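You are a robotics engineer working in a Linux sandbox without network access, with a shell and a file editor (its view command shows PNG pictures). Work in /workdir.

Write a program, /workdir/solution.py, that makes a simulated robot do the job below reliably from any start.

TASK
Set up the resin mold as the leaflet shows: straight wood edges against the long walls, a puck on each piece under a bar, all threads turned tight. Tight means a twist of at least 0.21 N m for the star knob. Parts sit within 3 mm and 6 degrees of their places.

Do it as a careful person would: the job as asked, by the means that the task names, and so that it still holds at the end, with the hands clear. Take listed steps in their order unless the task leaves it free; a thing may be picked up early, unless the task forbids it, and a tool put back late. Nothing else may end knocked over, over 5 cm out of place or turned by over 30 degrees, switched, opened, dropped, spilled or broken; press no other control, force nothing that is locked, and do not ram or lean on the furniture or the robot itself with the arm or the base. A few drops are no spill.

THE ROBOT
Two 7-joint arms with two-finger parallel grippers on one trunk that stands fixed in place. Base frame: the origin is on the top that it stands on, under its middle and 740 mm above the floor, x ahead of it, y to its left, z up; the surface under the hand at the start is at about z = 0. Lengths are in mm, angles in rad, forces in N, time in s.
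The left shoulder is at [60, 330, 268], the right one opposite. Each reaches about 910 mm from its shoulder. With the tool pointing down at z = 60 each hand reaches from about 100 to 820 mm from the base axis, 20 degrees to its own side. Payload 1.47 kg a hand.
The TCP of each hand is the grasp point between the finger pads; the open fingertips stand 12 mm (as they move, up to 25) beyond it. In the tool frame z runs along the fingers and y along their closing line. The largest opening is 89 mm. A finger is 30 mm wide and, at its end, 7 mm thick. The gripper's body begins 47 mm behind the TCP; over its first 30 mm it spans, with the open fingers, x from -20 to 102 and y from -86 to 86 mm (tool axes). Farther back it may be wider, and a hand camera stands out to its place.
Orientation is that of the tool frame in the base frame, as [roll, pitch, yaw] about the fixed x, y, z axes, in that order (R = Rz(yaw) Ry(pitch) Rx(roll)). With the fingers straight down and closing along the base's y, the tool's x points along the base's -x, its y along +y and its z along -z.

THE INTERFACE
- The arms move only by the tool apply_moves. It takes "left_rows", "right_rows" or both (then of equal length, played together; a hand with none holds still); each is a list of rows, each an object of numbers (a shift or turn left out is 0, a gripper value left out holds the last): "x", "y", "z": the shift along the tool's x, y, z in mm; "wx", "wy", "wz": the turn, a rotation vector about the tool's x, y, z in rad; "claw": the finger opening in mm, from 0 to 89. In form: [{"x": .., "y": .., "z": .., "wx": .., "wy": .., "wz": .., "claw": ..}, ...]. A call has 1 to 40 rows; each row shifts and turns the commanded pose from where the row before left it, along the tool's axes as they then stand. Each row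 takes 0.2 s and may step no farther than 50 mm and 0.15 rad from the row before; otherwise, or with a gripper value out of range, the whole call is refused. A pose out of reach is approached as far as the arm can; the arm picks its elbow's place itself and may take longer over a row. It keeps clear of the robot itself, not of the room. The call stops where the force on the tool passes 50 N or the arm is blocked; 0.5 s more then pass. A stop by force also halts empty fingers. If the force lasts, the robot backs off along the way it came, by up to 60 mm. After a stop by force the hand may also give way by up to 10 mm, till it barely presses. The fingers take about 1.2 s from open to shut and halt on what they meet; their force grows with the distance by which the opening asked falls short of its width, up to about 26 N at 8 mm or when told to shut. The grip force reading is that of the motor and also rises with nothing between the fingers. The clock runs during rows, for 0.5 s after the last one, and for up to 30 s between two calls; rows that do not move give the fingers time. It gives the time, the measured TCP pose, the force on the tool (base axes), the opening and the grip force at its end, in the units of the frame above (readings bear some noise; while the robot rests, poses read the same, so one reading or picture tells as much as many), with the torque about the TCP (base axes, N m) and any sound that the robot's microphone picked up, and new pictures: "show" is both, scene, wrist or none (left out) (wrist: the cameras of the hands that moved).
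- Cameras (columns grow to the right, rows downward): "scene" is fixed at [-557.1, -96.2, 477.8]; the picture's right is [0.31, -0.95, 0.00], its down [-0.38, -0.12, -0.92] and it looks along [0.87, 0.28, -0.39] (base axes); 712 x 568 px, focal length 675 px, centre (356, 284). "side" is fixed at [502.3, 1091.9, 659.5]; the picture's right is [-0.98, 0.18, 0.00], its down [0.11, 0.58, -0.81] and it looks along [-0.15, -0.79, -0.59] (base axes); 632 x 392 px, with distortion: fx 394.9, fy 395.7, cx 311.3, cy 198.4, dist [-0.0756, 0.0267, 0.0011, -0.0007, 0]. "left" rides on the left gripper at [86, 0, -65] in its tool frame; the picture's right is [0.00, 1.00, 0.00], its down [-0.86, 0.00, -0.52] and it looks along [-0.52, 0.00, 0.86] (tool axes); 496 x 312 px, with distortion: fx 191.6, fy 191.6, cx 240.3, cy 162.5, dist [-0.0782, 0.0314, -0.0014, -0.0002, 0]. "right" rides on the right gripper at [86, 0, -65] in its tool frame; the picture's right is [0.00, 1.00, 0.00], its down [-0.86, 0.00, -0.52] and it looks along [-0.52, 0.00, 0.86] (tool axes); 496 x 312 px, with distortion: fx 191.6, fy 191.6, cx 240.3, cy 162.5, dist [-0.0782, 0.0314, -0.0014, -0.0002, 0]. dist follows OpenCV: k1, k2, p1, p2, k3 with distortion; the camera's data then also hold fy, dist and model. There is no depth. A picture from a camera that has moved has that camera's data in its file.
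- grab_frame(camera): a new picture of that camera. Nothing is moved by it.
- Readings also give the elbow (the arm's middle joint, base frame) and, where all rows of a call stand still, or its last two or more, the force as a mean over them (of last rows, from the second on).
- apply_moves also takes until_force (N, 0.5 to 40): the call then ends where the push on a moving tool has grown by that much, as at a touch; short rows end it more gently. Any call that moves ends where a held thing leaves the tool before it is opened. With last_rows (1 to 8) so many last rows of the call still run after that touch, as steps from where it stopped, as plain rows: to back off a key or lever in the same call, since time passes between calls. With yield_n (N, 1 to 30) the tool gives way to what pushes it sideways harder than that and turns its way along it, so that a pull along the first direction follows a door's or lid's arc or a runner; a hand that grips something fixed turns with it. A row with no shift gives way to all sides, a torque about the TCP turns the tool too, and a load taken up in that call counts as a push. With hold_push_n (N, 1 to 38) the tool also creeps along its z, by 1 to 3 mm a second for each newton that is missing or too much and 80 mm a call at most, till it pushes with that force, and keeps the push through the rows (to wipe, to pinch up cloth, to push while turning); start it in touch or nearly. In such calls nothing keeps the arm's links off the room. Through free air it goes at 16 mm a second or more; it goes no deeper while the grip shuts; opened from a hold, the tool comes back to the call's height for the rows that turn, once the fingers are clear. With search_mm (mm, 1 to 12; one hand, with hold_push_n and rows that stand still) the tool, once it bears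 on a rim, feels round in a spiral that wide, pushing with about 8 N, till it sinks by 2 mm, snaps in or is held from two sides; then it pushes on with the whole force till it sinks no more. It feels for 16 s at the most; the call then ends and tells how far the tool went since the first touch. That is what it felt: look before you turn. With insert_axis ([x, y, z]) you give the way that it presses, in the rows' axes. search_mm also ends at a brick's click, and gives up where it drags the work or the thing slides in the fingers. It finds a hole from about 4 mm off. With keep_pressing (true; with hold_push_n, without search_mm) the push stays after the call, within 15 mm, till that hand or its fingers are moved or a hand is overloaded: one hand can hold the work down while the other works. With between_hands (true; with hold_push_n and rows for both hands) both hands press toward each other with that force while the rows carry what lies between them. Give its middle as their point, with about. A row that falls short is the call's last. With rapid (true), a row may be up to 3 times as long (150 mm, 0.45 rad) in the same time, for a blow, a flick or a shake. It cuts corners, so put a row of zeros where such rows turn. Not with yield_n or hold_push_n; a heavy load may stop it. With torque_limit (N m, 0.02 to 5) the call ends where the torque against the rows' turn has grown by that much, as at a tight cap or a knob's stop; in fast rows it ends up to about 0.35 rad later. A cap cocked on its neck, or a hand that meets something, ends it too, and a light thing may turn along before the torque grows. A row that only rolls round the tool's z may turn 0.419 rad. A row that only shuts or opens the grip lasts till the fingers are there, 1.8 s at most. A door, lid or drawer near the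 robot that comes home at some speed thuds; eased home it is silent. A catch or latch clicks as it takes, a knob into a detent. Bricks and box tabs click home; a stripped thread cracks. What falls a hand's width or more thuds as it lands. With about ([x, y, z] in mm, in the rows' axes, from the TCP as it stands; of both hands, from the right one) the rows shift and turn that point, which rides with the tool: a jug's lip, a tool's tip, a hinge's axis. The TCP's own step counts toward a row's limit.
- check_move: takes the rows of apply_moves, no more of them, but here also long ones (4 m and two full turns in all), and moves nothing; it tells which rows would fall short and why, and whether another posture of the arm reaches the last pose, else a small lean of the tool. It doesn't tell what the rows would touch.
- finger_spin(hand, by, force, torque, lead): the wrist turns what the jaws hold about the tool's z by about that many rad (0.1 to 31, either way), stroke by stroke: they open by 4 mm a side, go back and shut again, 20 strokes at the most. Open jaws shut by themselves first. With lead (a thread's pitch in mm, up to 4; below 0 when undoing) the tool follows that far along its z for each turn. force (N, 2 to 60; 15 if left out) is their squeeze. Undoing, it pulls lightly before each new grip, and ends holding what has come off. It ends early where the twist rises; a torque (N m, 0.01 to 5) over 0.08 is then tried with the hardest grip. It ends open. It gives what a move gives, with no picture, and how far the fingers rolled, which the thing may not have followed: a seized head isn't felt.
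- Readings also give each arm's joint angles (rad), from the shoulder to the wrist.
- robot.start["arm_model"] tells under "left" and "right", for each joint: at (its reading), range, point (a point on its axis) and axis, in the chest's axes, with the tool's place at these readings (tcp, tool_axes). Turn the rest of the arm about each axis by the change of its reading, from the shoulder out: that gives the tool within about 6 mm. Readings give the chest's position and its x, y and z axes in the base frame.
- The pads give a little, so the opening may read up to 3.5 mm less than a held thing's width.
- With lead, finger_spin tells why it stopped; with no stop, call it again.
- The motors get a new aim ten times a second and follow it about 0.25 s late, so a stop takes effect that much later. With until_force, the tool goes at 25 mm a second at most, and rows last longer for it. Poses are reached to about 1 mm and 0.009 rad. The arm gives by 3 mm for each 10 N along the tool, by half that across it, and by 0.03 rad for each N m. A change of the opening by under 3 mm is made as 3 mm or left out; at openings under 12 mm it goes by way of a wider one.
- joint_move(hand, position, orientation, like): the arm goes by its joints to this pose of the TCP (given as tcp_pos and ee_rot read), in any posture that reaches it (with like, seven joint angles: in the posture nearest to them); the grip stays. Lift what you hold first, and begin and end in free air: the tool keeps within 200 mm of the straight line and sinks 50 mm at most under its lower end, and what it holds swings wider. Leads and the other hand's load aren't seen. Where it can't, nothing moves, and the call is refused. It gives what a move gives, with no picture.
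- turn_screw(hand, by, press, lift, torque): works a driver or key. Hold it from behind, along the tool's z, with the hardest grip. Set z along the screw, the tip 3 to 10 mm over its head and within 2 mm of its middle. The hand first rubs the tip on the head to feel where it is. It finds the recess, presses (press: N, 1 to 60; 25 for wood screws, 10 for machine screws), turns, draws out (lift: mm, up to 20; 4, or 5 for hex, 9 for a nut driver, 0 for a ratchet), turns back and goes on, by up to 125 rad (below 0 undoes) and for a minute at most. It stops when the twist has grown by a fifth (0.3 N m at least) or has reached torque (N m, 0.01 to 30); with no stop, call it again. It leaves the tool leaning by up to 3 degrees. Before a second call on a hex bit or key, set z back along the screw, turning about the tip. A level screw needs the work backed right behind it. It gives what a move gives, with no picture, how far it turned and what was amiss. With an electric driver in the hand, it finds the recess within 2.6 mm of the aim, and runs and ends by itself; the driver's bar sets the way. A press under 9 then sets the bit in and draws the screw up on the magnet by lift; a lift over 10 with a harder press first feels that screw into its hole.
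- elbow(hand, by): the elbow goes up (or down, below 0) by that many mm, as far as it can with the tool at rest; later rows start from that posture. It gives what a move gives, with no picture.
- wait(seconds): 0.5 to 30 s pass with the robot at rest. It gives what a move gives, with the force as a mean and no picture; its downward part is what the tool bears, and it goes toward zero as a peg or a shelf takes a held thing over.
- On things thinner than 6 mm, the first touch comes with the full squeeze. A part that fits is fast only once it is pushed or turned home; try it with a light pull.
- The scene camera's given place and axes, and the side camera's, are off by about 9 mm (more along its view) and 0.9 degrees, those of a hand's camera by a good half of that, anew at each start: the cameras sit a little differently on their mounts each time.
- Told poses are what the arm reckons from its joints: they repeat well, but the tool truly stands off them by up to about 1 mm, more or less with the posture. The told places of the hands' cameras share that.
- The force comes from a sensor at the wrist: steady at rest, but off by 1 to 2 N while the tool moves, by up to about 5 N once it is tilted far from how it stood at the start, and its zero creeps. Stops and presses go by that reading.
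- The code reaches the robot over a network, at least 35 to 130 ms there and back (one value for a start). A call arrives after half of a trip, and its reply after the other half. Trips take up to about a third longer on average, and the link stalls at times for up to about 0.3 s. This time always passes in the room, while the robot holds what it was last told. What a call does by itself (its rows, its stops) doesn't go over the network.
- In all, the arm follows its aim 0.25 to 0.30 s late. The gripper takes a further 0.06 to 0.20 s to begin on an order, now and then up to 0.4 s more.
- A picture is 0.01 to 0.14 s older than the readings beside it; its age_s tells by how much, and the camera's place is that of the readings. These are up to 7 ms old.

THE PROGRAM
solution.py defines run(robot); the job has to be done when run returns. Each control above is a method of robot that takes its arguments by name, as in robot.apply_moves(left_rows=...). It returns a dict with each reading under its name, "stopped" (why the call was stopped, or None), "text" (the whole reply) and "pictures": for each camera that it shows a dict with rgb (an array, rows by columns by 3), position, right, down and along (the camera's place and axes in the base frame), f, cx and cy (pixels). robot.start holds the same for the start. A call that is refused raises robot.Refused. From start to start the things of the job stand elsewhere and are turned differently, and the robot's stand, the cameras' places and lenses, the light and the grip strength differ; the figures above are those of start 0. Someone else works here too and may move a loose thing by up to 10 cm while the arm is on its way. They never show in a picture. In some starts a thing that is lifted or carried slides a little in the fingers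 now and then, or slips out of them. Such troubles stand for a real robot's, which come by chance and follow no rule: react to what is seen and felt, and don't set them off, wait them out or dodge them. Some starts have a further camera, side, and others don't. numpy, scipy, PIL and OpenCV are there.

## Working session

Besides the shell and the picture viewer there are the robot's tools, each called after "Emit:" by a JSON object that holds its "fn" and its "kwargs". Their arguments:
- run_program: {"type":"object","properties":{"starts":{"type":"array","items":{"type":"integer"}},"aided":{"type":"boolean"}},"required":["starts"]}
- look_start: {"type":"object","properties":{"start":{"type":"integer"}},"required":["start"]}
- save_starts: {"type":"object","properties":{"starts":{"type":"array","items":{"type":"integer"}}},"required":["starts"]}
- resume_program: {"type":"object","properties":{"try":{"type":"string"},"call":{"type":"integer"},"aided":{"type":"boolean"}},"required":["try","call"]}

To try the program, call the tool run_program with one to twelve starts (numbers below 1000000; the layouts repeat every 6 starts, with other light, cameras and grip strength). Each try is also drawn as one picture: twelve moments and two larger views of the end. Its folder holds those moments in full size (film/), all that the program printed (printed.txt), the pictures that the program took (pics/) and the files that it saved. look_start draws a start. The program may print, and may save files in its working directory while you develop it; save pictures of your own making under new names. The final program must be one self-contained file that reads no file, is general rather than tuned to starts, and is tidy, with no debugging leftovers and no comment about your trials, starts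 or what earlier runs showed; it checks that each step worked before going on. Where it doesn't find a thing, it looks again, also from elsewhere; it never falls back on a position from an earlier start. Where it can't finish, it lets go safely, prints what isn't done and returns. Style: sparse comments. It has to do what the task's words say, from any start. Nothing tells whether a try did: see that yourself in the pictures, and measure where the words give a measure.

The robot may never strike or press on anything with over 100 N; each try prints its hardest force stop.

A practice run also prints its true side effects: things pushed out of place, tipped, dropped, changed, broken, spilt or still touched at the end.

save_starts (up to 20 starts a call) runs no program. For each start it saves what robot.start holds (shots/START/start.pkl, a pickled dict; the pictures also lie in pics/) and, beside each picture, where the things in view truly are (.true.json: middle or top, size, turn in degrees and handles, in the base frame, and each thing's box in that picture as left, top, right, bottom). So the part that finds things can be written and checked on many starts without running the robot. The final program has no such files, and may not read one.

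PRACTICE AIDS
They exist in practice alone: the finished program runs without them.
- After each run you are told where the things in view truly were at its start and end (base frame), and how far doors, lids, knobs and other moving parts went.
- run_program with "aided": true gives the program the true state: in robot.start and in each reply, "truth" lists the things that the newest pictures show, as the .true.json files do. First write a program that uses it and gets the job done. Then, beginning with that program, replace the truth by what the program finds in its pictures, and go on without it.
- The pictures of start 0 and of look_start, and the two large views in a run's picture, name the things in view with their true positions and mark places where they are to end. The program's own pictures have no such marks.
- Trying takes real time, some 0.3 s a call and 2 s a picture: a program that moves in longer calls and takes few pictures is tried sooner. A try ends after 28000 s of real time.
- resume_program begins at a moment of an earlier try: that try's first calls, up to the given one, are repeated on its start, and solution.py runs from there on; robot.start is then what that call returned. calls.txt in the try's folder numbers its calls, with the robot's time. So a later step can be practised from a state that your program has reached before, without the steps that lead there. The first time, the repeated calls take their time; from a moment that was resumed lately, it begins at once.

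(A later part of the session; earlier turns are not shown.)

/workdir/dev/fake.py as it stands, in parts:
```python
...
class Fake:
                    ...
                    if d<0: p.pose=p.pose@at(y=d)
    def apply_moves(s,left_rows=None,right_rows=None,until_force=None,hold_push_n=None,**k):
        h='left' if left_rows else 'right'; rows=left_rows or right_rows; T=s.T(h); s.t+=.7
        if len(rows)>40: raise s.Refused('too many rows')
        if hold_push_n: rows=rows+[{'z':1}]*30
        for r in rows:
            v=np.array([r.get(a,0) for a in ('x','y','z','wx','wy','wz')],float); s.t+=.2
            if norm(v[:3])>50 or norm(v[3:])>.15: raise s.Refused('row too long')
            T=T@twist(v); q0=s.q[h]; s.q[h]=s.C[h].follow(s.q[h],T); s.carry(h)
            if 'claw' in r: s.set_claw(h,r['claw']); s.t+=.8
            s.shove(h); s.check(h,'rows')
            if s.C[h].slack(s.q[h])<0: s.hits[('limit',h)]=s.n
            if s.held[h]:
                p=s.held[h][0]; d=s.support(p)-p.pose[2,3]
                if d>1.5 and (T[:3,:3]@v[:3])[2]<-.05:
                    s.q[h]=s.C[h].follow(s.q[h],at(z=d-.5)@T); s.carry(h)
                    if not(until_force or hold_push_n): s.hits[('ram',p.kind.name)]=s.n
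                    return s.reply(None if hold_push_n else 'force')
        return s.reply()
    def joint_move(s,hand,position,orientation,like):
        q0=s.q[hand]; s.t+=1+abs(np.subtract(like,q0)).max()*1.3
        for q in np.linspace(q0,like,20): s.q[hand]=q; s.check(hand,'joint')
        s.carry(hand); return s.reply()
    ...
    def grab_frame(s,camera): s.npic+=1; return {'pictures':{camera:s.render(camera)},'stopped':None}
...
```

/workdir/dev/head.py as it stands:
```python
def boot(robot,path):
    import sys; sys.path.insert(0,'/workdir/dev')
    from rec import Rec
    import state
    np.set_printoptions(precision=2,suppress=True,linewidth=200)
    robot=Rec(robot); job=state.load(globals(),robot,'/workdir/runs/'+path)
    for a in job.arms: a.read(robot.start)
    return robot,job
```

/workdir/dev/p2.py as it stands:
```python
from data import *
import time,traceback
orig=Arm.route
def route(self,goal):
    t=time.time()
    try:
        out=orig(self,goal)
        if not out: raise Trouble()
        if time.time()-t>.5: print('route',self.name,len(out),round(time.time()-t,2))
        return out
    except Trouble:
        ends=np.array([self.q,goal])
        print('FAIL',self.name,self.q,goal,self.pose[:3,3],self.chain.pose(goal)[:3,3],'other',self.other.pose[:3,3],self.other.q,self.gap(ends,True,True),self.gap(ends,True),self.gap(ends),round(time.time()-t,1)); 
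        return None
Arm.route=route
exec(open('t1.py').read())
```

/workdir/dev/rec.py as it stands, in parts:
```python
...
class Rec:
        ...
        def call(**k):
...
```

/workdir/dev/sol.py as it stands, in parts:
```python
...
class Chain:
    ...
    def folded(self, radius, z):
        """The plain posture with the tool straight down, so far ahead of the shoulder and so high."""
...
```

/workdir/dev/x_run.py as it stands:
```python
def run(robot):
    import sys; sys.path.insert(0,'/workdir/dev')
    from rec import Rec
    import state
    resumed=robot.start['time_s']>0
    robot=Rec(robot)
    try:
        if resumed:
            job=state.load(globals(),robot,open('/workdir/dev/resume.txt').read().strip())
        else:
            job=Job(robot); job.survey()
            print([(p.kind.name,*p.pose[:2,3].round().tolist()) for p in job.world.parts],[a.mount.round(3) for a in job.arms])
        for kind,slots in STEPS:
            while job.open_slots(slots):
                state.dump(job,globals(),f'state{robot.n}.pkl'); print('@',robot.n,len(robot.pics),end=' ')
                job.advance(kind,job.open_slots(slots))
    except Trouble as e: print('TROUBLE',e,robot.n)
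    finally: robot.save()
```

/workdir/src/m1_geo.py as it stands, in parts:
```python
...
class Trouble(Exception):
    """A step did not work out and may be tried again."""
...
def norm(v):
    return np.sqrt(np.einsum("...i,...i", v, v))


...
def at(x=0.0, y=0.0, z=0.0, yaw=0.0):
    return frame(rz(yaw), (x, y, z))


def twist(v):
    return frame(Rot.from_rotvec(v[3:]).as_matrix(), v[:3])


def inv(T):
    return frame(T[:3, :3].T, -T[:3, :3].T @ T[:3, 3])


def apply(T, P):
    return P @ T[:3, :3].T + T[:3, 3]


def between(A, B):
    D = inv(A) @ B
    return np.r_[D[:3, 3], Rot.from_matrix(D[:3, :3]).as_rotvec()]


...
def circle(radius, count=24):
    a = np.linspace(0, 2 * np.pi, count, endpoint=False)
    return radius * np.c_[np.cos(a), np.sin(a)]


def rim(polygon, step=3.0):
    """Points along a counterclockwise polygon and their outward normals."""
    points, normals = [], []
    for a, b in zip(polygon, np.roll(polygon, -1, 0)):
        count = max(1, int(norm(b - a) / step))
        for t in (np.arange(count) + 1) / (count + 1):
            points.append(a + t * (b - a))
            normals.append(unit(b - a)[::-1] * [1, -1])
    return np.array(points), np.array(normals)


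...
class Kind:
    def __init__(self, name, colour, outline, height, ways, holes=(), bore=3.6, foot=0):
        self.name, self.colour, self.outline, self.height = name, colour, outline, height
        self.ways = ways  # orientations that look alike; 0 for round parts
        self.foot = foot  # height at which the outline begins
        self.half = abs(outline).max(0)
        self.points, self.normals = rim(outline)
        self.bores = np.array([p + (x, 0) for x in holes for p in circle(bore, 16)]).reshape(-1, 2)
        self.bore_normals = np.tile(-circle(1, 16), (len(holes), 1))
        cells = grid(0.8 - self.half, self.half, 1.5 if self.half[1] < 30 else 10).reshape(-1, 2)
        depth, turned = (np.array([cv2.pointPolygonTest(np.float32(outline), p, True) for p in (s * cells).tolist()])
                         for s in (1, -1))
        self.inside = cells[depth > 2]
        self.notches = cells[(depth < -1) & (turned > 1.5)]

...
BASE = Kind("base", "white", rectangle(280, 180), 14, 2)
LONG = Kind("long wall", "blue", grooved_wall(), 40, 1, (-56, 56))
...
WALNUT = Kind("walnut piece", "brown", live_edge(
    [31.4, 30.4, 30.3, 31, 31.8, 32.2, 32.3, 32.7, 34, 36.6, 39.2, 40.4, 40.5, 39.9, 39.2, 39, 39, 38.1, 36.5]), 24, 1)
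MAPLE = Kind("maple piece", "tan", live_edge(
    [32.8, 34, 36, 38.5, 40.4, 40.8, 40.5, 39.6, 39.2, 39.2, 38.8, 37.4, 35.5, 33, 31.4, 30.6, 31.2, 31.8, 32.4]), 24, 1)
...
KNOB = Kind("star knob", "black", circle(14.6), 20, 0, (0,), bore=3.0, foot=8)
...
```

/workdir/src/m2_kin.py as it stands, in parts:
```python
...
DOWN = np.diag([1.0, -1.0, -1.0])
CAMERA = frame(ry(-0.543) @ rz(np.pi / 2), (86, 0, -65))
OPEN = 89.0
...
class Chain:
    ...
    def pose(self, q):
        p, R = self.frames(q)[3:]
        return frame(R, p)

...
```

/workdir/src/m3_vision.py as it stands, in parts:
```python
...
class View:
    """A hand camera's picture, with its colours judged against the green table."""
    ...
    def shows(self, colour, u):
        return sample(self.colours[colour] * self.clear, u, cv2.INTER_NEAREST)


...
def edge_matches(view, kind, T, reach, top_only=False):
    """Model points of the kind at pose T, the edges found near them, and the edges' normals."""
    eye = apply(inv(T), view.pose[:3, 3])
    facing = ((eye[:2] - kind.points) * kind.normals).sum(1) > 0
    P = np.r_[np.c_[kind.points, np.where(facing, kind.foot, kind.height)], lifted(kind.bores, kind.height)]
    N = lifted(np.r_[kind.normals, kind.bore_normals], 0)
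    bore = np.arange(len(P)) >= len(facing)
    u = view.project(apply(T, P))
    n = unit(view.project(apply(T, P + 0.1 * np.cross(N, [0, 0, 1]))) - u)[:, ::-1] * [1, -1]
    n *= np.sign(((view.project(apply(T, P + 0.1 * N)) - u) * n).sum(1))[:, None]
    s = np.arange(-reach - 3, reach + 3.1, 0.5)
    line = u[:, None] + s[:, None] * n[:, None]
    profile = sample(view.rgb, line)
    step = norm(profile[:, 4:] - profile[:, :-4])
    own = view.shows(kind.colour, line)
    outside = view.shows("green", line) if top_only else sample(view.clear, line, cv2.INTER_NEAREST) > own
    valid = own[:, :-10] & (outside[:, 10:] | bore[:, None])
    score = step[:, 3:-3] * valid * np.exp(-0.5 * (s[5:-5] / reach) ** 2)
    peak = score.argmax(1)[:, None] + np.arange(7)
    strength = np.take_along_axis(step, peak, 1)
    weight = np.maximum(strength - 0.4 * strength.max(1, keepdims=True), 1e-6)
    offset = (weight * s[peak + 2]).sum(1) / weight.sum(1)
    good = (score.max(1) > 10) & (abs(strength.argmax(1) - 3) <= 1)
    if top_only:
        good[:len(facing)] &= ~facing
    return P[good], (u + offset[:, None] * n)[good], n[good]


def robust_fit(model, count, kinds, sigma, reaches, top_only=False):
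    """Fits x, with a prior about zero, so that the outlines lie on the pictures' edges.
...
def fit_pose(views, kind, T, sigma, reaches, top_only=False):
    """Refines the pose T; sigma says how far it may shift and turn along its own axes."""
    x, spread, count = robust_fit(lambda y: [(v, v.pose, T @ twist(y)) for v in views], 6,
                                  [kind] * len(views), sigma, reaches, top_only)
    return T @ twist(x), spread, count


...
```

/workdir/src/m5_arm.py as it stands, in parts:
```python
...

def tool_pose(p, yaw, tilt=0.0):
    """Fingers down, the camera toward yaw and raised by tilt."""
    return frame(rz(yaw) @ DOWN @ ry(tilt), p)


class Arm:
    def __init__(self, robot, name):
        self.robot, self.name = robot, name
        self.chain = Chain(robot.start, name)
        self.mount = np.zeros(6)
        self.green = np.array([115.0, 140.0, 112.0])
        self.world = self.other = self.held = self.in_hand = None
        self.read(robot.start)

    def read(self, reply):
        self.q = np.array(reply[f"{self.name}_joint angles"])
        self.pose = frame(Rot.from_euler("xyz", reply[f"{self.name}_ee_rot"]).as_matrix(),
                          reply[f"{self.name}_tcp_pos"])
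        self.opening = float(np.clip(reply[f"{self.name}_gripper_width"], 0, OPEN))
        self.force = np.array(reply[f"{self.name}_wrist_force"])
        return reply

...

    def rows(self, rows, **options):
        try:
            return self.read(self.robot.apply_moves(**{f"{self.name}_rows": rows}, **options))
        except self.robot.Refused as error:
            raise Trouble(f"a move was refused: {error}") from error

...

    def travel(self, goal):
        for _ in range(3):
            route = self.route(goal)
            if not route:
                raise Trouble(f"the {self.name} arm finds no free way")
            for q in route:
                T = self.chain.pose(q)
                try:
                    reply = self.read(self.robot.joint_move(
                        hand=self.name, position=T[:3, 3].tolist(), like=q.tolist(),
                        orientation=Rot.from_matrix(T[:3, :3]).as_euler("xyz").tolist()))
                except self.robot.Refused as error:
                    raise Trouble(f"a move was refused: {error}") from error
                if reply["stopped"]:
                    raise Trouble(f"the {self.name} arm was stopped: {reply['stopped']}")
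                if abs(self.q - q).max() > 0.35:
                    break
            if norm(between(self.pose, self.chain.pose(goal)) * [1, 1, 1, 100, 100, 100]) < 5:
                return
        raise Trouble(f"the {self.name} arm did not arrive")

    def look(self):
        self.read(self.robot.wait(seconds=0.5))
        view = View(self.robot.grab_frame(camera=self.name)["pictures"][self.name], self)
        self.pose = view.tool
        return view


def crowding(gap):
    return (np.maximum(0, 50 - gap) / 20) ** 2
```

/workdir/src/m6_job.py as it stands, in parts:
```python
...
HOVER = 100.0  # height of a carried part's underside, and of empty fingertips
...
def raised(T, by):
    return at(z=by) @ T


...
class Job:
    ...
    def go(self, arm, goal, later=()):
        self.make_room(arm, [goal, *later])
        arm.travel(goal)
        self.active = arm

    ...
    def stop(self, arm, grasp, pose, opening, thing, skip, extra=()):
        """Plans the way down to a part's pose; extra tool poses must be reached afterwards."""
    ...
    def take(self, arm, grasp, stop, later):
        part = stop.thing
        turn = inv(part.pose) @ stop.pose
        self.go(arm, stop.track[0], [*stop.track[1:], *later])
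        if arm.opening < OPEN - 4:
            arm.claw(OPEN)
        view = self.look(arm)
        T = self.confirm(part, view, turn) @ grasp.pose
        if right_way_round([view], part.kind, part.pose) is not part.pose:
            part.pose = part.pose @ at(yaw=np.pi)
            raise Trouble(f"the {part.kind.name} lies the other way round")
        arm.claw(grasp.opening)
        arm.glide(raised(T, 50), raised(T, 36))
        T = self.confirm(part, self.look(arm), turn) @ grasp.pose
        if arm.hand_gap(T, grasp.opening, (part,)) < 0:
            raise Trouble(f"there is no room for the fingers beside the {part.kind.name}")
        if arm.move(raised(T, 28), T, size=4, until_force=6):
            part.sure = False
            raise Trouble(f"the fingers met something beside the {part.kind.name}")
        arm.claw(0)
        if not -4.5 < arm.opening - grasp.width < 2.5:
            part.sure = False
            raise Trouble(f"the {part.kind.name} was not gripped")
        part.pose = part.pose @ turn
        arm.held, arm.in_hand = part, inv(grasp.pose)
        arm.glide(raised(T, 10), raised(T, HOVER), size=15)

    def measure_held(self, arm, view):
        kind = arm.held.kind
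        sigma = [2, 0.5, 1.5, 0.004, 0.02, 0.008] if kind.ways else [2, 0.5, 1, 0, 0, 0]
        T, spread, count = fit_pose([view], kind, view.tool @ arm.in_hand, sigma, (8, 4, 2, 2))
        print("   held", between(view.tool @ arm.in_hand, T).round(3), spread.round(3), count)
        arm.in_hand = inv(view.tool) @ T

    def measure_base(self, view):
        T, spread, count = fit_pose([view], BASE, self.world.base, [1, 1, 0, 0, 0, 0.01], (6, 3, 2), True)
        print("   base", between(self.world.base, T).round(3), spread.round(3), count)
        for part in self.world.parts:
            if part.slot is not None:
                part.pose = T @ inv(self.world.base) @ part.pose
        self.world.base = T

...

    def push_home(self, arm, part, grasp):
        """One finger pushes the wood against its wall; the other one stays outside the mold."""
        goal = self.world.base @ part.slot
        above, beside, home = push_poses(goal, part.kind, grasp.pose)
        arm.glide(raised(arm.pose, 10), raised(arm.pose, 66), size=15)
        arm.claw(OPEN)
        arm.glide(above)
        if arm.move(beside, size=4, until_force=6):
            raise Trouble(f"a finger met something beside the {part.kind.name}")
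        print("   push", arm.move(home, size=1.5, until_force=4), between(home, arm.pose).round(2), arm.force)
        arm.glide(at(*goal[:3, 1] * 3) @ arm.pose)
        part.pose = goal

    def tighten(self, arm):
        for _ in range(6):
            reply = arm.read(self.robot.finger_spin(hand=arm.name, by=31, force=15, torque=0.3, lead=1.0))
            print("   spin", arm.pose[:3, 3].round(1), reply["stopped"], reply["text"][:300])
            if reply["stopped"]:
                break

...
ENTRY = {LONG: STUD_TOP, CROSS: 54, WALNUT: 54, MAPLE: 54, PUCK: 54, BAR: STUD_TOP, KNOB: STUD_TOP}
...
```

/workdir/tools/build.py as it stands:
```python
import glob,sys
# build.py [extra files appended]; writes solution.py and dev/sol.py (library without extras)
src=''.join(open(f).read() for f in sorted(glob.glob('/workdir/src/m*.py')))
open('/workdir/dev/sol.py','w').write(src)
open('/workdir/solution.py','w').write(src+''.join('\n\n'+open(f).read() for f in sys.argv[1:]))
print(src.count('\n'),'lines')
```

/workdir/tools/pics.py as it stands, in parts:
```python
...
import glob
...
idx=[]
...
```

```bash
cd /workdir
python - <<'E'
s=open('src/m2_kin.py').read()
s=s.replace("(86, 0, -65))","(85.7, 0, -65.2))")
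open('src/m2_kin.py','w').write(s)
s=open('src/m5_arm.py').read()
s=s.replace('''        self.mount = np.zeros(6)
''','''        self.mount = np.zeros(6)
        self.bias = np.zeros(3)  # of the read position, against that told with pictures
''')
s=s.replace('''        self.read(robot.start)

    def read(self, reply):
''','''        self.read(robot.start)

    def read(self, reply, expected=None):
        """Takes in the readings. The aim is an estimate of the commanded pose, from which rows count."""
''')
s=s.replace('''                          reply[f"{self.name}_tcp_pos"])
''','''                          reply[f"{self.name}_tcp_pos"] - self.bias)
        self.aim = self.pose if expected is None else expected @ twist(between(expected, self.pose) / 2)
''')
old=s[s.index("    def rows(self, rows"):s.index("    def travel")]
new='''    def call(self, control, **arguments):
        try:
            return getattr(self.robot, control)(**arguments)
        except self.robot.Refused as error:
            raise Trouble(f"{control} was refused: {error}") from error

    def rows(self, rows, **options):
        reply = self.call("apply_moves", **{f"{self.name}_rows": rows}, **options)
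        expected = reduce(np.matmul, [twist([row.get(k, 0) for k in AXES]) for row in rows], self.aim)
        self.read(reply, None if reply["stopped"] or norm(between(expected, self.pose)[:3]) < 0 else expected)
        return reply

    def move(self, *poses, size=25.0, **options):
        """Goes straight through the poses, in steps of the given sizes; returns why it stopped early, or None."""
        rows = []
        for A, B, step in zip((self.aim, *poses), poses, np.broadcast_to(size, len(poses))):
            v = between(A, B)
            count = max(1, int(np.ceil(max(norm(v[:3]) / step, norm(v[3:]) / 0.12))))
            v /= count
            rows += [dict(zip(AXES, [*Rot.from_rotvec(-i * v[3:]).apply(v[:3]).tolist(), *v[3:].tolist()]))
                     for i in range(count)]
        for i in range(0, len(rows), 40):
            stopped = self.rows(rows[i:i + 40], **options)["stopped"]
            if stopped:
                return stopped
        return None

    def glide(self, *poses, size=25.0):
        stopped = self.move(*poses, size=size)
        if stopped or norm(between(self.pose, poses[-1])[:3]) > 4:
            raise Trouble(f"the {self.name} arm did not arrive: {stopped}")

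    def claw(self, opening):
        self.rows([{"claw": float(opening)}, {}])

'''
new=new.replace(''' or norm(between(expected, self.pose)[:3]) < 0''','')
s=s.replace(old,new)
old=s[s.index("                try:\n                    reply = self.read(self.robot.joint_move("):s.index('''                if reply["stopped"]:
                    raise Trouble(f"the {self.name} arm was stopped''')]
s=s.replace(old,'''                reply = self.read(self.call("joint_move", hand=self.name, position=T[:3, 3].tolist(), like=q.tolist(),
                                            orientation=Rot.from_matrix(T[:3, :3]).as_euler("xyz").tolist()))
''')
old=s[s.index("    def look(self):"):s.index("def crowding")]
s=s.replace(old,'''    def look(self):
        view = View(self.rows([{}], show="wrist")["pictures"][self.name], self)
        self.bias += 0.3 * (self.pose - view.tool)[:3, 3]
        return view


''')
s=s.replace('''def tool_pose(p''','''AXES = ("x", "y", "z", "wx", "wy", "wz")


def tool_pose(p''')
s=s.replace('''        self.aim = self.pose if expected is None else expected @ twist(between(expected, self.pose) / 2)
''','''        miss = np.zeros(6) if expected is None else between(self.pose, expected)
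        self.aim = self.pose @ twist(miss / 2 * (norm(miss[:3]) < 3))
''')
open('src/m5_arm.py','w').write(s)

s=open('src/m1_geo.py').read()
s=s.replace("def rim(polygon, step=3.0):","def rim(polygon, step):").replace("rim(outline)","rim(outline, 2 if self.half[1] < 30 else 3)")
open('src/m1_geo.py','w').write(s)

s=open('src/m3_vision.py').read()
s=s.replace('''view.shows("green", line) if top_only else''','''view.shows("green", line) if kind is BASE else''')
open('src/m3_vision.py','w').write(s)

s=open('src/m6_job.py').read()
old=s[s.index("    def measure_base"):s.index("    def push_home")]
new='''    def measure_mold(self, view):
        """Refits the base with what stands on it, and returns its pose in this picture."""
        world = self.world
        walls = [p for p in world.parts if p.kind is LONG and p.slot is not None]
        poses = [np.eye(4)] + [inv(world.base) @ p.pose for p in walls]
        x, spread, count = robust_fit(lambda y: [(view, view.pose, world.base @ twist(y) @ T) for T in poses], 6,
                                      [BASE] + [LONG] * len(walls), [1, 1, 0.6, 0.001, 0.001, 0.01], (6, 3, 2), True)
        print("   base", (x * [1, 1, 1, 1e3, 1e3, 1e3]).round(2), spread[:3].round(2), count)
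        shift = world.base @ at(x[0], x[1], 0, x[5]) @ inv(world.base)
        for part in world.parts:
            if part.slot is not None:
                part.pose = shift @ part.pose
        world.base = shift @ world.base

    def leave(self, arm, grasp, stop):
        world, part, slot = self.world, arm.held, stop.thing
        kind = part.kind
        on_base = inv(world.base) @ stop.pose
        self.go(arm, stop.track[0], stop.track[1:])
        entry = 0 if slot is None else ENTRY[kind] - stop.pose[2, 3]
        seat = 14 if kind is KNOB and slot is not None else 0
        for attempt, nudge in enumerate([(0, 0), (0, 0), *circle(1.3, 6), *circle(2.4, 8)]):
            view = self.look(arm)
            self.measure_held(arm, view)
            if slot is not None:
                self.measure_mold(view)
            goal = stop.pose if slot is None else world.base @ on_base
            T = goal @ at(*nudge) @ inv(arm.in_hand)
            print("   off", (between(raised(T, arm.pose[2, 3] - T[2, 3]), arm.pose) * [1, 1, 1, 1e3, 1e3, 1e3]).round(2))
            arm.glide(raised(T, entry + 7), raised(T, entry + 3), size=(15, 2))
            if attempt and self.lower(arm, raised(T, seat)):
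                break
            if attempt:
                arm.glide(raised(arm.aim, T[2, 3] + entry + 6 - arm.aim[2, 3]), size=8)
        else:
            raise Trouble(f"the {kind.name} did not go in")
        if seat:
            self.tighten(arm)
        else:
            arm.claw(grasp.width + 5)
        part.pose, part.slot, arm.held = goal, slot, None
        if kind in (WALNUT, MAPLE) and slot is not None:
            self.push_home(arm, part, grasp)
        arm.glide(raised(arm.aim, 10), raised(arm.aim, HOVER - goal[2, 3]), size=(5, 25))
        view = self.look(arm)
        if slot is not None:
            part.slot = None
            self.measure_mold(view)
            part.slot = slot
        T, spread, count = fit_pose([view], kind, part.pose, [2, 2, 0, 0, 0, 0.03 * bool(kind.ways)], (6, 3, 2))
        print("   left at", (between(part.pose if slot is None else world.base @ slot, T) * [1, 1, 1, 1e3, 1e3, 1e3]).round(2), count)
        part.pose = T

    def lower(self, arm, T):
        """Goes down as long as a light push gets it further; tells whether it got to T."""
        for force in (5, 8, 10):
            drop = arm.aim[2, 3] - T[2, 3]
            marks = [max(drop - 7, 3), 3, -4] if drop > 3 else [-4]
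            arm.move(*[raised(arm.aim, h - drop) for h in marks], size=(1, 4, 1)[-len(marks):], until_force=force)
            left = arm.pose[2, 3] - T[2, 3]
            print("   left", left.round(1), arm.force)
            if left < 1.5 or left > drop - 0.5:
                break
        return left < 1.5

'''
s=s.replace(old,new)
s=s.replace('''print("   held", between(view.tool @ arm.in_hand, T).round(3), spread.round(3), count)''','''print("   held", (between(view.tool @ arm.in_hand, T) * [1, 1, 1, 1e3, 1e3, 1e3]).round(2), spread[:3].round(2), count)''')
s=s.replace("arm.glide(raised(arm.pose, 10), raised(arm.pose, 66), size=15)","arm.glide(raised(arm.aim, 10), raised(arm.aim, 66), size=(5, 25))")
s=s.replace("arm.glide(at(*goal[:3, 1] * 3) @ arm.pose)","arm.glide(at(*goal[:3, 1] * 3) @ arm.aim)")
s=s.replace("arm.glide(raised(T, 10), raised(T, HOVER), size=15)","arm.glide(raised(T, 10), raised(T, HOVER), size=(5, 25))")
open('src/m6_job.py','w').write(s)
s=open('dev/fake.py').read()
s=s.replace("hold_push_n=None,**k):","hold_push_n=None,show=None,**k):").replace("""else 'force')
        return s.reply()""","""else 'force')
        r=s.reply()
        if show: r['pictures']=s.grab_frame(h)['pictures']
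        return r""")
open('dev/fake.py','w').write(s)
s=open('dev/x_run.py').read()
s=s.replace("    robot=Rec(robot)\n","    robot=Rec(robot); np.set_printoptions(precision=3,suppress=True,linewidth=200)\n")
s=s.replace("""read().strip())
""","""read().strip())
            for a in job.arms: a.bias=getattr(a,'bias',np.zeros(3)); a.read(robot.start)
""")
open('dev/x_run.py','w').write(s)
E
python tools/build.py dev/x_run.py; echo /workdir/runs/011_start3/state67.pkl > dev/resume.txt; cd dev; OMP_NUM_THREADS=1 timeout 300 python -u p2.py 3 | grep -v "^   " | tail -4
```

```text
1346 lines
TROUBLE no hand can take a puck ['<module>', 'advance']
3 281 76 539 87.0 [('puck', 137.9), ('puck', 112.5), ('puck', 79.9), ('clamp bar', 340.0), ('clamp bar', 230.2), ('star knob', 124.6)]
HIT ('world', 'rows', 'right') 276 -3.2 [530.0, 85.0, 194.0] 25.0
HIT ('drop', 'puck', 'right') 278 34.04317396888597
```

Emit:
{"fn": "resume_program", "kwargs": {"try": "011_start3", "call": 67}}

```text
start 3: the program ran to its end; ended at 260 s after 64 calls; force stops 0; side effects: none; picture: runs/015_start3/film.png
truly, at the start (base frame, mm): mold base middle [440.0, -156.0, 40.0], turned -40.0 degrees; long wall middle [119.0, -5.0, 20.0], turned -50.0 degrees; long wall middle [159.0, 48.0, 20.0], turned -49.0 degrees; cross wall middle [271.0, 5.0, 20.0], turned 45.0 degrees; cross wall middle [267.0, 59.0, 20.0], turned 42.0 degrees; cross wall middle [159.0, 116.0, 20.0], turned 50.0 degrees; walnut piece middle [432.0, -466.0, 12.0], turned -46.0 degrees; red puck middle [804.0, -346.0, 8.0], turned -61.0 degrees; walnut piece middle [616.0, -542.0, 12.0], turned -7.0 degrees; red puck middle [785.0, -500.0, 8.0], turned -17.0 degrees; maple piece middle [563.0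, -375.0, 12.0], turned -45.0 degrees; red puck middle [730.0, -431.0, 8.0], turned -10.0 degrees; maple piece middle [664.0, -462.0, 12.0], turned -49.0 degrees; red puck middle [868.0, -420.0, 8.0], turned -33.0 degrees; clamp bar middle [647.0, -344.0, 5.0], turned 35.0 degrees; clamp bar middle [691.0, -285.0, 5.0], turned 48.0 degrees
truly, at the end (base frame, mm): mold base middle [440.0, -156.0, 40.0], turned -40.0 degrees; long wall middle [484.0, -104.0, 35.0], turned 139.0 degrees; long wall middle [396.0, -208.0, 35.0], turned -40.0 degrees; cross wall middle [271.0, 5.0, 20.0], turned 45.0 degrees; cross wall middle [267.0, 59.0, 20.0], turned 42.0 degrees; cross wall middle [356.0, -82.0, 35.0], turned -40.0 degrees; walnut piece middle [432.0, -466.0, 12.0], turned -46.0 degrees; red puck middle [804.0, -346.0, 8.0], turned -61.0 degrees; walnut piece middle [616.0, -542.0, 12.0], turned -7.0 degrees; red puck middle [785.0, -500.0, 8.0], turned -17.0 degrees; maple piece middle [563.0, -375.0, 12.0], turned -45.0 degrees; red puck middle [730.0, -431.0, 8.0], turned -10.0 degrees; maple piece middle [664.0, -462.0, 12.0], turned -49.0 degrees; red puck middle [868.0, -420.0, 8.0], turned -33.0 degrees; clamp bar middle [647.0, -344.0, 5.0], turned 35.0 degrees; clamp bar middle [691.0, -285.0, 5.0], turned 48.0 degrees
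@ 0 1 long wall right [159.  47.] -> [ 395. -208.] slot 0.0 1.6 1.5
   held [ 0.35  0.38 -0.24 -0.93 -5.49  3.77] [0.26 0.16 0.26] 125
   base [ 0.03 -0.39 -0.1  -0.02 -0.03  2.19] [0.66 0.41 0.47] 97
   off [ 0.17  0.55  0.    1.52 -6.49 -2.98]
   held [ 0.02 -0.02 -0.02  0.06 -0.07 -0.33] [0.26 0.16 0.26] 120
   base [-0.05  0.22  0.05  0.01  0.01  0.09] [0.68 0.43 0.46] 93
   off [ 0.84 -0.42  0.   -2.71  3.45 -2.55]
   left 0.9 [ 0.2  0.  -1.7]
   base [ 0.01 -0.28 -0.14 -0.02 -0.11 -0.47] [0.53 0.14 0.21] 157
   left at [ 0.55  0.41  0.    0.    0.   -0.54] 254
@ 17 6 long wall right [118.  -6.] -> [ 483. -104.] slot 0.5 2.3 1.5
   held [-2.09 -0.12 -0.29  0.31 11.96 -0.09] [0.32 0.17 0.26] 123
   base [-0.15 -0.45  0.33 -0.05 -0.07 -0.75] [0.46 0.41 0.42] 151
   off [ -1.37   0.32  -0.02  -1.31 -11.97   4.74]
   held [ 0.01 -0.04  0.07  0.08  0.4   0.23] [0.31 0.16 0.26] 126
   base [ 0.05 -0.08  0.23 -0.05 -0.09 -0.83] [0.45 0.46 0.43] 132
   off [ 0.12 -0.76  0.    2.08  3.63 -7.3 ]
   left 0.4 [ 1.7  0.2 -1.6]
   base [-0.25  0.04  0.27 -0.1  -0.02  0.88] [0.27 0.38 0.39] 149
   left at [ 0.81 -0.11  0.    0.    0.   -2.4 ] 283
@ 36 11 cross wall right [158. 116.] -> [353. -84.] slot 0.0 1.6 1.6
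   held [-0.71 -0.14 -1.53  0.4   7.09 -0.83] [0.3  0.29 0.51] 39
   base [ 0.23  0.75  0.43 -0.38  0.16  0.29] [0.12 0.1  0.16] 322
   off [-2.19 -0.64 -0.02 -0.2  -5.09  1.03]
   held [-0.04  0.   -0.35 -0.    3.39  0.26] [1.72 0.29 0.62] 34
   base [ 0.21 -0.25  0.61 -0.28 -0.1  -0.27] [0.12 0.12 0.16] 186
   off [ 0.83 -0.23  0.01  1.99 -1.48  0.51]
   left 6.1 [-0.3  0.3  0.3]
   left 5.2 [ 0.3  0.2 -0.3]
   left 4.4 [-0.3 -0.4  1.9]
   held [-0.03  0.05 -3.83 -0.13 -5.93  0.49] [0.31 0.3  0.55] 42
   base [-0.21  0.41  0.6  -0.35  0.07 -4.44] [0.14 0.13 0.18] 192
   off [-1.99 -0.38 -0.01  1.9   4.44 -5.42]
   left 0.7 [ 0.1 -0.3  0.6]
   base [ 0.19  0.22  0.46 -0.17  0.28 -3.61] [0.17 0.11 0.21] 303
   left at [-0.62 -0.69  0.    0.    0.   10.17] 86
@ 61 17 cross wall right [267.  59.] -> [ 440. -156.] slot 0.0 1.6 1.5
TROUBLE the left arm did not arrive 64
```

```bash
cd /workdir/runs/015_start3; sed -n '37,64p' trace.txt | sed 's/real=[0-9.]* //; s/ T=\[[^]]*\]//' | cut -c1-240; python /workdir/tools/pics.py 015 3 .95 11:17
```

```text
37 t=209.9 joint_move right {} p=[239.0, 74.1, 132.0] F=[0.3, -0.2, 0.1] w=24.3 g=0.0 q=[0.81, 0.07, 0.34, 2.25, -0.01, 0.87, -1.08] like=[0.9, 0.07, 0.25, 2.25, 0.01, 0.87, -1.09]
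38 t=211.8 joint_move right {} p=[157.9, 115.7, 142.3] F=[0.1, 0.1, 0.3] w=24.3 g=0.2 q=[1.09, 0.07, 0.27, 2.23, -0.03, 0.85, -1.07] like=[1.11, 0.07, 0.25, 2.22, -0.02, 0.85, -1.08]
39 t=213.7 apply_moves right {'right_rows': 2} p=[158.0, 115.7, 142.3] F=[0.2, 0.0, 0.2] w=89.0 g=0.0 q=[1.09, 0.07, 0.27, 2.23, -0.03, 0.85, -1.07]
40 t=214.7 apply_moves right {'right_rows': 1, 'show': 'wrist'} p=[158.0, 115.7, 142.3] F=[0.1, 0.4, 0.1] w=89.0 g=0.0 q=[1.09, 0.07, 0.27, 2.23, -0.03, 0.85, -1.07]
41 t=216.8 apply_moves right {'right_rows': 2} p=[158.0, 115.7, 142.2] F=[0.1, 0.0, 0.2] w=24.0 g=0.0 q=[1.09, 0.07, 0.27, 2.23, -0.03, 0.85, -1.07]
42 t=218.0 apply_moves right {'right_rows': 3} p=[158.5, 115.7, 79.3] F=[-0.2, -0.1, -0.2] w=24.0 g=0.0 q=[1.09, 0.2, 0.26, 2.28, -0.07, 0.68, -1.04]
43 t=218.9 apply_moves right {'right_rows': 1, 'show': 'wrist'} p=[158.6, 115.7, 79.3] F=[-0.3, -0.4, -0.3] w=24.0 g=0.1 q=[1.09, 0.2, 0.26, 2.28, -0.07, 0.67, -1.04]
44 t=221.8 apply_moves right {'right_rows': 11, 'until_force': 6} p=[158.7, 116.2, 42.8] F=[0.2, -0.2, -0.2] w=24.0 g=0.0 q=[1.1, 0.28, 0.25, 2.29, -0.13, 0.57, -0.99]
45 t=223.5 apply_moves right {'right_rows': 2} p=[158.7, 116.3, 43.9] F=[0.4, 0.0, -0.1] w=12.2 g=27.8 q=[1.1, 0.28, 0.25, 2.29, -0.13, 0.58, -0.99]
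46 t=225.5 apply_moves right {'right_rows': 6} p=[159.5, 116.3, 143.2] F=[0.5, -0.2, -0.5] w=12.2 g=27.9 q=[1.06, 0.07, 0.29, 2.21, -0.03, 0.86, -1.07]
47 t=227.4 joint_move right {} p=[353.2, -84.6, 142.8] F=[-0.1, -0.4, -1.0] w=12.2 g=28.0 q=[0.69, -0.17, 0.01, 2.49, 0.0, 0.82, -0.17] like=[0.7, -0.17, -0.01, 2.49, -0.0, 0.82, -0.17]
48 t=228.4 apply_moves right {'right_rows': 1, 'show': 'wrist'} p=[352.8, -84.3, 143.0] F=[0.0, -0.4, -0.7] w=12.2 g=28.3 q=[0.69, -0.17, 0.01, 2.49, 0.0, 0.82, -0.17]
49 t=230.1 apply_moves right {'right_rows': 5} p=[354.6, -83.0, 101.0] F=[0.4, 0.0, -1.0] w=12.2 g=27.9 q=[0.68, -0.07, 0.02, 2.53, 0.01, 0.67, -0.17]
50 t=231.0 apply_moves right {'right_rows': 1, 'show': 'wrist'} p=[354.8, -82.8, 101.4] F=[0.2, -0.1, -0.9] w=12.2 g=27.4 q=[0.68, -0.07, 0.02, 2.53, 0.01, 0.68, -0.17]
51 t=232.3 apply_moves right {'right_rows': 3} p=[354.0, -83.3, 102.1] F=[0.3, -0.2, -0.3] w=12.2 g=28.3 q=[0.68, -0.08, 0.02, 2.54, 0.01, 0.68, -0.18]
52 t=236.3 apply_moves right {'right_rows': 23, 'until_force': 5} p=[354.5, -83.0, 65.0] F=[-0.3, 0.3, 0.3] w=12.2 g=27.8 q=[0.68, 0.02, 0.02, 2.56, 0.0, 0.56, -0.17] STOP stopped in row 17 (right hand): the force on the tool changed by as 
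53 t=238.6 apply_moves right {'right_rows': 12, 'until_force': 8} p=[354.8, -83.0, 64.1] F=[0.3, 0.2, -0.3] w=12.2 g=27.8 q=[0.68, 0.02, 0.02, 2.56, 0.0, 0.55, -0.17] STOP stopped in row 9 (right hand): the force on the tool changed by as m
54 t=241.2 apply_moves right {'right_rows': 12, 'until_force': 10} p=[355.1, -82.3, 63.3] F=[-0.3, -0.4, 1.9] w=12.2 g=27.8 q=[0.68, 0.03, 0.02, 2.55, -0.0, 0.56, -0.17] STOP stopped in row 10 (right hand): the force on the tool changed by 
55 t=243.0 apply_moves right {'right_rows': 6} p=[354.2, -82.9, 104.9] F=[0.3, -0.1, -0.7] w=12.2 g=27.6 q=[0.67, -0.09, 0.03, 2.53, 0.01, 0.68, -0.18]
56 t=243.9 apply_moves right {'right_rows': 1, 'show': 'wrist'} p=[354.2, -82.9, 104.7] F=[0.1, -0.3, -0.8] w=12.2 g=27.6 q=[0.67, -0.09, 0.03, 2.53, 0.01, 0.68, -0.18]
57 t=245.2 apply_moves right {'right_rows': 3} p=[355.3, -82.2, 105.2] F=[0.4, -0.3, -0.8] w=12.2 g=27.8 q=[0.67, -0.08, 0.03, 2.52, -0.0, 0.69, -0.16]
58 t=250.4 apply_moves right {'right_rows': 24, 'until_force': 5} p=[355.9, -81.7, 63.6] F=[0.1, -0.3, 0.6] w=12.2 g=28.4 q=[0.67, 0.03, 0.04, 2.55, -0.01, 0.56, -0.16] STOP stopped in row 23 (right hand): the force on the tool changed by a
59 t=251.9 apply_moves right {'right_rows': 2} p=[355.9, -81.8, 63.6] F=[0.2, -0.2, 0.1] w=17.3 g=0.1 q=[0.67, 0.03, 0.04, 2.55, -0.01, 0.56, -0.16]
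60 t=254.0 apply_moves right {'right_rows': 7} p=[355.5, -82.6, 149.2] F=[-0.3, 0.1, -0.5] w=17.3 g=0.0 q=[0.66, -0.17, 0.04, 2.47, 0.0, 0.84, -0.17]
61 t=254.8 apply_moves right {'right_rows': 1, 'show': 'wrist'} p=[355.7, -82.5, 149.3] F=[0.1, -0.1, -0.4] w=17.3 g=0.2 q=[0.66, -0.17, 0.04, 2.47, 0.0, 0.84, -0.17]
62 t=257.8 joint_move left {} p=[374.4, 272.4, 416.8] F=[0.1, -0.3, -0.2] w=89.0 g=0.0 q=[0.15, -0.47, 0.03, 1.94, 0.0, 1.68, -1.5] like=[0.15, -0.48, 0.0, 1.94, 0.0, 1.68, -1.5]
63 t=258.7 joint_move left {} p=[374.6, 273.2, 416.5] F=[-0.2, 0.1, -0.1] w=89.0 g=0.1 q=[0.15, -0.47, 0.03, 1.94, -0.0, 1.68, -1.5] like=[0.15, -0.48, 0.0, 1.94, 0.0, 1.68, -1.5]
64 t=259.6 joint_move left {} p=[374.6, 273.2, 416.5] F=[-0.2, 0.0, -0.2] w=89.0 g=0.1 q=[0.15, -0.47, 0.03, 1.94, -0.0, 1.68, -1.5] like=[0.15, -0.48, 0.0, 1.94, 0.0, 1.68, -1.5]
```

View /workdir/view/a.png

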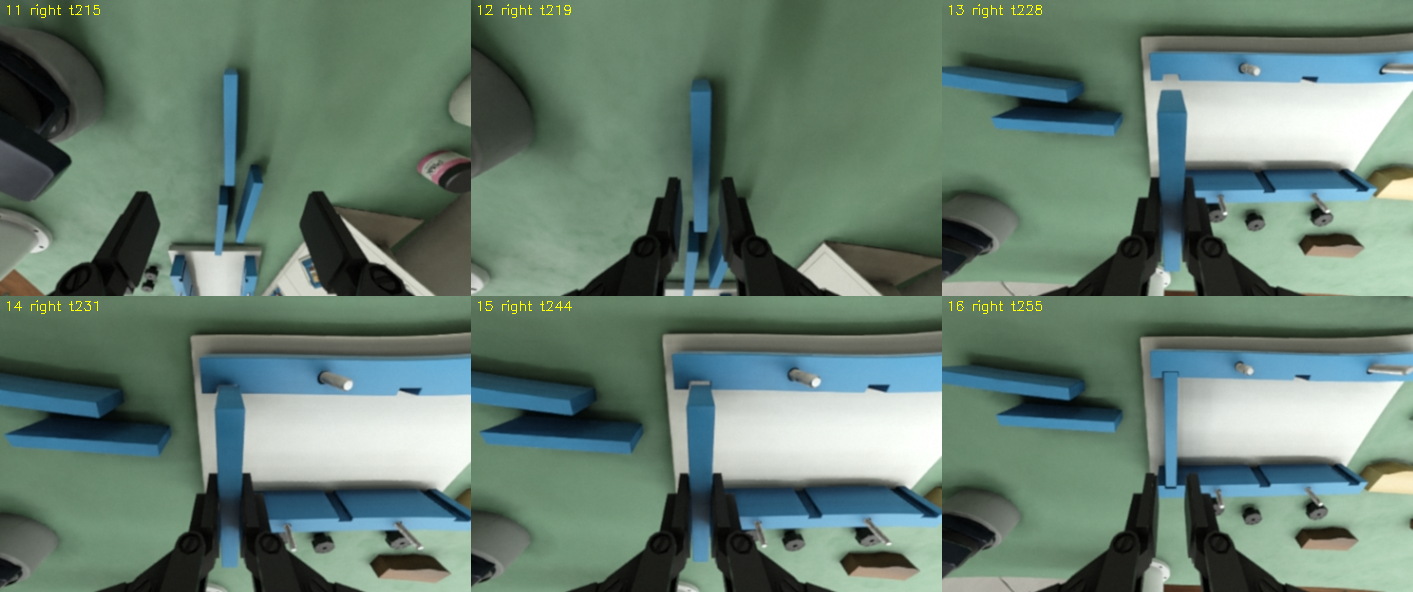

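```bash
cd /workdir; cat > dev/x_ins.py <<'E'
def run(robot):
    robot,job=boot(robot,'015_start3/state61.pkl'); arm=job.arms[0]
    def jm(q):
        T=arm.chain.pose(q)
        r=arm.read(arm.call("joint_move",hand='left',position=T[:3,3].tolist(),like=q.tolist(),orientation=Rot.from_matrix(T[:3,:3]).as_euler('xyz').tolist()))
        print(q,arm.q,between(T,arm.pose)*[1,1,1,1e3,1e3,1e3],' | '.join(l for l in r['text'].splitlines() if not l.startswith(('left_','right_','chest','time_s'))))
    for r,z,t,q7 in((320,420,.15,-1.5),(320,420,-.2,-1.5),(320,420,.15,-1.5),(220,420,.15,-1.5),(320,420,.15,-1),(320,420,-.6,0),(220,420,-1,0),(320,350,-.6,0),(320,420,-.6,0)):
        jm(arm.chain.folded(r,z)+[t,0,0,0,0,0,q7])
E
python tools/build.py dev/head.py dev/x_ins.py; sed -n '59,63p' runs/015_start3/calls.txt; wc -l runs/015_start3/calls.txt; tail -4 runs/015_start3/calls.txt
```

```text
1346 lines
59 114.6 s joint_move
60 115.7 s wait
61 115.8 s grab_frame
62 123.2 s joint_move
63 124.3 s wait
131 runs/015_start3/calls.txt
128 254.8 s apply_moves
129 257.8 s joint_move
130 258.7 s joint_move
131 259.6 s joint_move
```

Emit:
{"fn": "resume_program", "kwargs": {"try": "015_start3", "call": 128}}

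```text
start 3: the program ran to its end; ended at 266 s after 9 calls; force stops 0; side effects: none; picture: runs/016_start3/film.png
truly, at the start (base frame, mm): mold base middle [440.0, -156.0, 40.0], turned -40.0 degrees; long wall middle [119.0, -5.0, 20.0], turned -50.0 degrees; long wall middle [159.0, 48.0, 20.0], turned -49.0 degrees; cross wall middle [271.0, 5.0, 20.0], turned 45.0 degrees; cross wall middle [267.0, 59.0, 20.0], turned 42.0 degrees; cross wall middle [159.0, 116.0, 20.0], turned 50.0 degrees; walnut piece middle [432.0, -466.0, 12.0], turned -46.0 degrees; red puck middle [804.0, -346.0, 8.0], turned -61.0 degrees; walnut piece middle [616.0, -542.0, 12.0], turned -7.0 degrees; red puck middle [785.0, -500.0, 8.0], turned -17.0 degrees; maple piece middle [563.0, -375.0, 12.0], turned -45.0 degrees; red puck middle [730.0, -431.0, 8.0], turned -10.0 degrees; maple piece middle [664.0, -462.0, 12.0], turned -49.0 degrees; red puck middle [868.0, -420.0, 8.0], turned -33.0 degrees; clamp bar middle [647.0, -344.0, 5.0], turned 35.0 degrees; clamp bar middle [691.0, -285.0, 5.0], turned 48.0 degrees
truly, at the end (base frame, mm): mold base middle [440.0, -156.0, 40.0], turned -40.0 degrees; long wall middle [484.0, -104.0, 35.0], turned 139.0 degrees; long wall middle [396.0, -208.0, 35.0], turned -40.0 degrees; cross wall middle [271.0, 5.0, 20.0], turned 45.0 degrees; cross wall middle [267.0, 59.0, 20.0], turned 42.0 degrees; cross wall middle [356.0, -82.0, 35.0], turned -40.0 degrees; walnut piece middle [432.0, -466.0, 12.0], turned -46.0 degrees; red puck middle [804.0, -346.0, 8.0], turned -61.0 degrees; walnut piece middle [616.0, -542.0, 12.0], turned -7.0 degrees; red puck middle [785.0, -500.0, 8.0], turned -17.0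 degrees; maple piece middle [563.0, -375.0, 12.0], turned -45.0 degrees; red puck middle [730.0, -431.0, 8.0], turned -10.0 degrees; maple piece middle [664.0, -462.0, 12.0], turned -49.0 degrees; red puck middle [868.0, -420.0, 8.0], turned -33.0 degrees; clamp bar middle [647.0, -344.0, 5.0], turned 35.0 degrees; clamp bar middle [691.0, -285.0, 5.0], turned 48.0 degrees
e left wrist leant on something, up to 37 N | hardest press of base, trunk or arm so far: 33 N | stops so far: 2 | stopped (left hand): the arm was blocked (hand on something outside); the commanded pose is now the measured one
[ 0.15 -0.48  0.    1.94  0.    1.68 -1.5 ] [ 0.17 -0.47  0.01  1.95 -0.    1.68 -1.5 ] [  9.49   2.26   4.6  -15.44 -10.24  30.92] the left wrist leant on something, up to 36 N | hardest press of base, trunk or arm so far: 36 N | stops so far: 2
[ 0.15 -0.79  0.    2.13  0.    1.81 -1.5 ] [ 0.17 -0.48  0.01  1.96 -0.    1.69 -1.5 ] [ 15.05 -93.76   6.2  -22.47  -9.3   26.9 ] the left wrist leant on something, up to 56 N | hardest press of base, trunk or arm so far: 38 N | stops so far: 3 | stopped (left hand): the arm was blocked; the commanded pose is now the measured one
[ 0.15 -0.48  0.    1.94  0.    1.68 -1.  ] [ 0.14 -0.47  0.03  1.95  0.01  1.68 -1.01] [  6.76   5.66   5.8  -10.41 -14.14  25.93] the left wrist leant on something, up to 44 N | hardest press of base, trunk or arm so far: 43 N | stops so far: 3
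[-0.6  -0.48  0.    1.94  0.    1.68  0.  ] [ 0.13 -0.47  0.03  1.95 -0.01  1.68 -0.95] [ -90.15  220.49    6.6    21.11  -20.66 1714.87] the left wrist leant on something, up to 51 N | hardest press of base, trunk or arm so far: 46 N | stops so far: 4 | stopped (left hand): the arm was blocked (hand on something outside); the commanded pose is now the measured one
[-1.   -0.79  0.    2.13  0.    1.81  0.  ] [ 0.11 -0.48  0.04  1.96 -0.01  1.69 -0.9 ] [ -90.14  286.45   10.4    41.67  -37.51 2044.37] the left wrist leant on something, up to 50 N | hardest press of base, trunk or arm so far: 46 N | stops so far: 5 | stopped (left hand): the arm was blocked; the commanded pose is now the measured one
[-0.6  -0.53  0.    2.18  0.    1.49  0.  ] [ 0.09 -0.48  0.04  1.98 -0.02  1.68 -0.85] [ -85.15  208.04  -54.8    39.62  -45.21 1571.48] the left wrist leant on something, up to 25 N | hardest press of base, trunk or arm so far: 46 N | stops so far: 6 | stopped (left hand): the arm was blocked (hand on something outside); the commanded pose is now the measured one
[-0.6  -0.48  0.    1.94  0.    1.68  0.  ] [ 0.06 -0.48  0.07  1.98 -0.02  1.68 -0.76] [ -82.19  203.89   16.4    57.06  -48.91 1472.67] the left wrist leant on something, up to 48 N | hardest press of base, trunk or arm so far: 46 N | stops so far: 7 | stopped (left hand): the arm was blocked (hand on something outside); the commanded pose is now the measured one
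```

```bash
cd /workdir; head -c 700 runs/016_start3/printed.txt; ls runs/016_start3/film | head -20; cat dev/room.py | head -40
```

```text
[ 0.15 -0.48  0.    1.94  0.    1.68 -1.5 ] [ 0.2  -0.48  0.    1.94  0.    1.68 -1.5 ] [16.69  1.99  1.2  -5.65  1.85 55.01] the left wrist leant on something, up to 17 N | stops so far: 1 | stopped (left hand): the arm was blocked (hand on something outside); the commanded pose is now the measured one
[-0.2  -0.48  0.    1.94  0.    1.68 -1.5 ] [ 0.17 -0.47  0.01  1.94 -0.01  1.68 -1.49] [115.77  31.85   4.3  -10.83 -16.37 371.89] the left wrist leant on something, up to 37 N | hardest press of base, trunk or arm so far: 33 N | stops so far: 2 | stopped (left hand): the arm was blocked (hand on something outside); the commanded pose is now the measured one
[ 0.15 -0.48  0.    1.94  0.    100_131s.png
01_139s.png
02_147s.png
03_170s.png
04_180s.png
05_190s.png
06_201s.png
07_212s.png
08_223s.png
09_251s.png
10_265s.png
11_266s.png
import pickle,cv2,numpy as np,sys
sys.path.insert(0,'/workdir/tools'); from truth import truth
def pj(pic,P):
    R=np.array([pic['right'],pic['down'],pic['along']]); X=(P-pic['position'])@R.T; x=X[:,:2]/np.maximum(X[:,2:],1)
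    d=pic.get('dist',np.zeros(5)); r2=np.minimum((x**2).sum(1)[:,None],4); x=x*(1+d[0]*r2+d[1]*r2*r2)
    return x*pic['f']+[pic['cx'],pic['cy']]
out=[]
X,Y=np.meshgrid(np.arange(-300,1200,2.5),np.arange(900,-900,-2.5)); P=np.c_[X.ravel(),Y.ravel(),0*X.ravel()]
for L in range(6):
    st=[]
    for s in range(L,52,6):
        d=pickle.load(open(f'/workdir/shots/{s}/start.pkl','rb'))
        for c in ('scene','side','left','right'):
            pic=d['pictures'][c]; u=pj(pic,P).astype(np.float32).reshape(*X.shape,2); f=pic['rgb'].astype(np.float32)
            g=((f[...,1]>f[...,0]*1.08)&(f[...,1]>f[...,2]*1.08)&(f[...,1]>40)).astype(np.float32)
            st.append(cv2.remap(g,u[...,0],u[...,1],1))
    im=np.dstack([np.clip(np.sum(st,0)/4,0,1)*k for k in (90,200,90)]).astype(np.uint8)
    T=lambda x,y:(int((x+300)/2.5),int((900-y)/2.5))
    for x in range(-200,1200,100):
        for y in range(-800,900,100): cv2.circle(im,T(x,y),1,(255,255,0) if x%500==0 or y%500==0 else (160,160,160),-1)
    for x,y,r in ((60,330,63),(60,-330,63),(0,0,45)): cv2.circle(im,T(x,y),int(r/2.5),(255,255,255),1)
    for t in truth(L): cv2.polylines(im,[np.array([T(*p) for p in cv2.boxPoints((t['centre'][:2],t['size'][:2],t['yaw']))])],True,(255,80,80))
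    out.append(im)
cv2.imwrite('/workdir/view/a.png',np.vstack([np.hstack(out[:3]),np.hstack(out[3:])])[...,::-1])
ims=[]
for s in range(52):
    d=pickle.load(open(f'/workdir/shots/{s}/start.pkl','rb')); p=d['pictures']['side']
    if p['position'][2]>900: ims.append(cv2.putText(p['rgb'].copy(),f"{s} {p['position'].round()}",(4,14),0,.5,(255,0,0),1))
print(len(ims)); ims=ims[:12]
cv2.imwrite('/workdir/view/b.png',cv2.resize(np.vstack([np.hstack(ims[i:i+4]) for i in range(0,12,4)]),None,fx=.75,fy=.75)[...,::-1])
```

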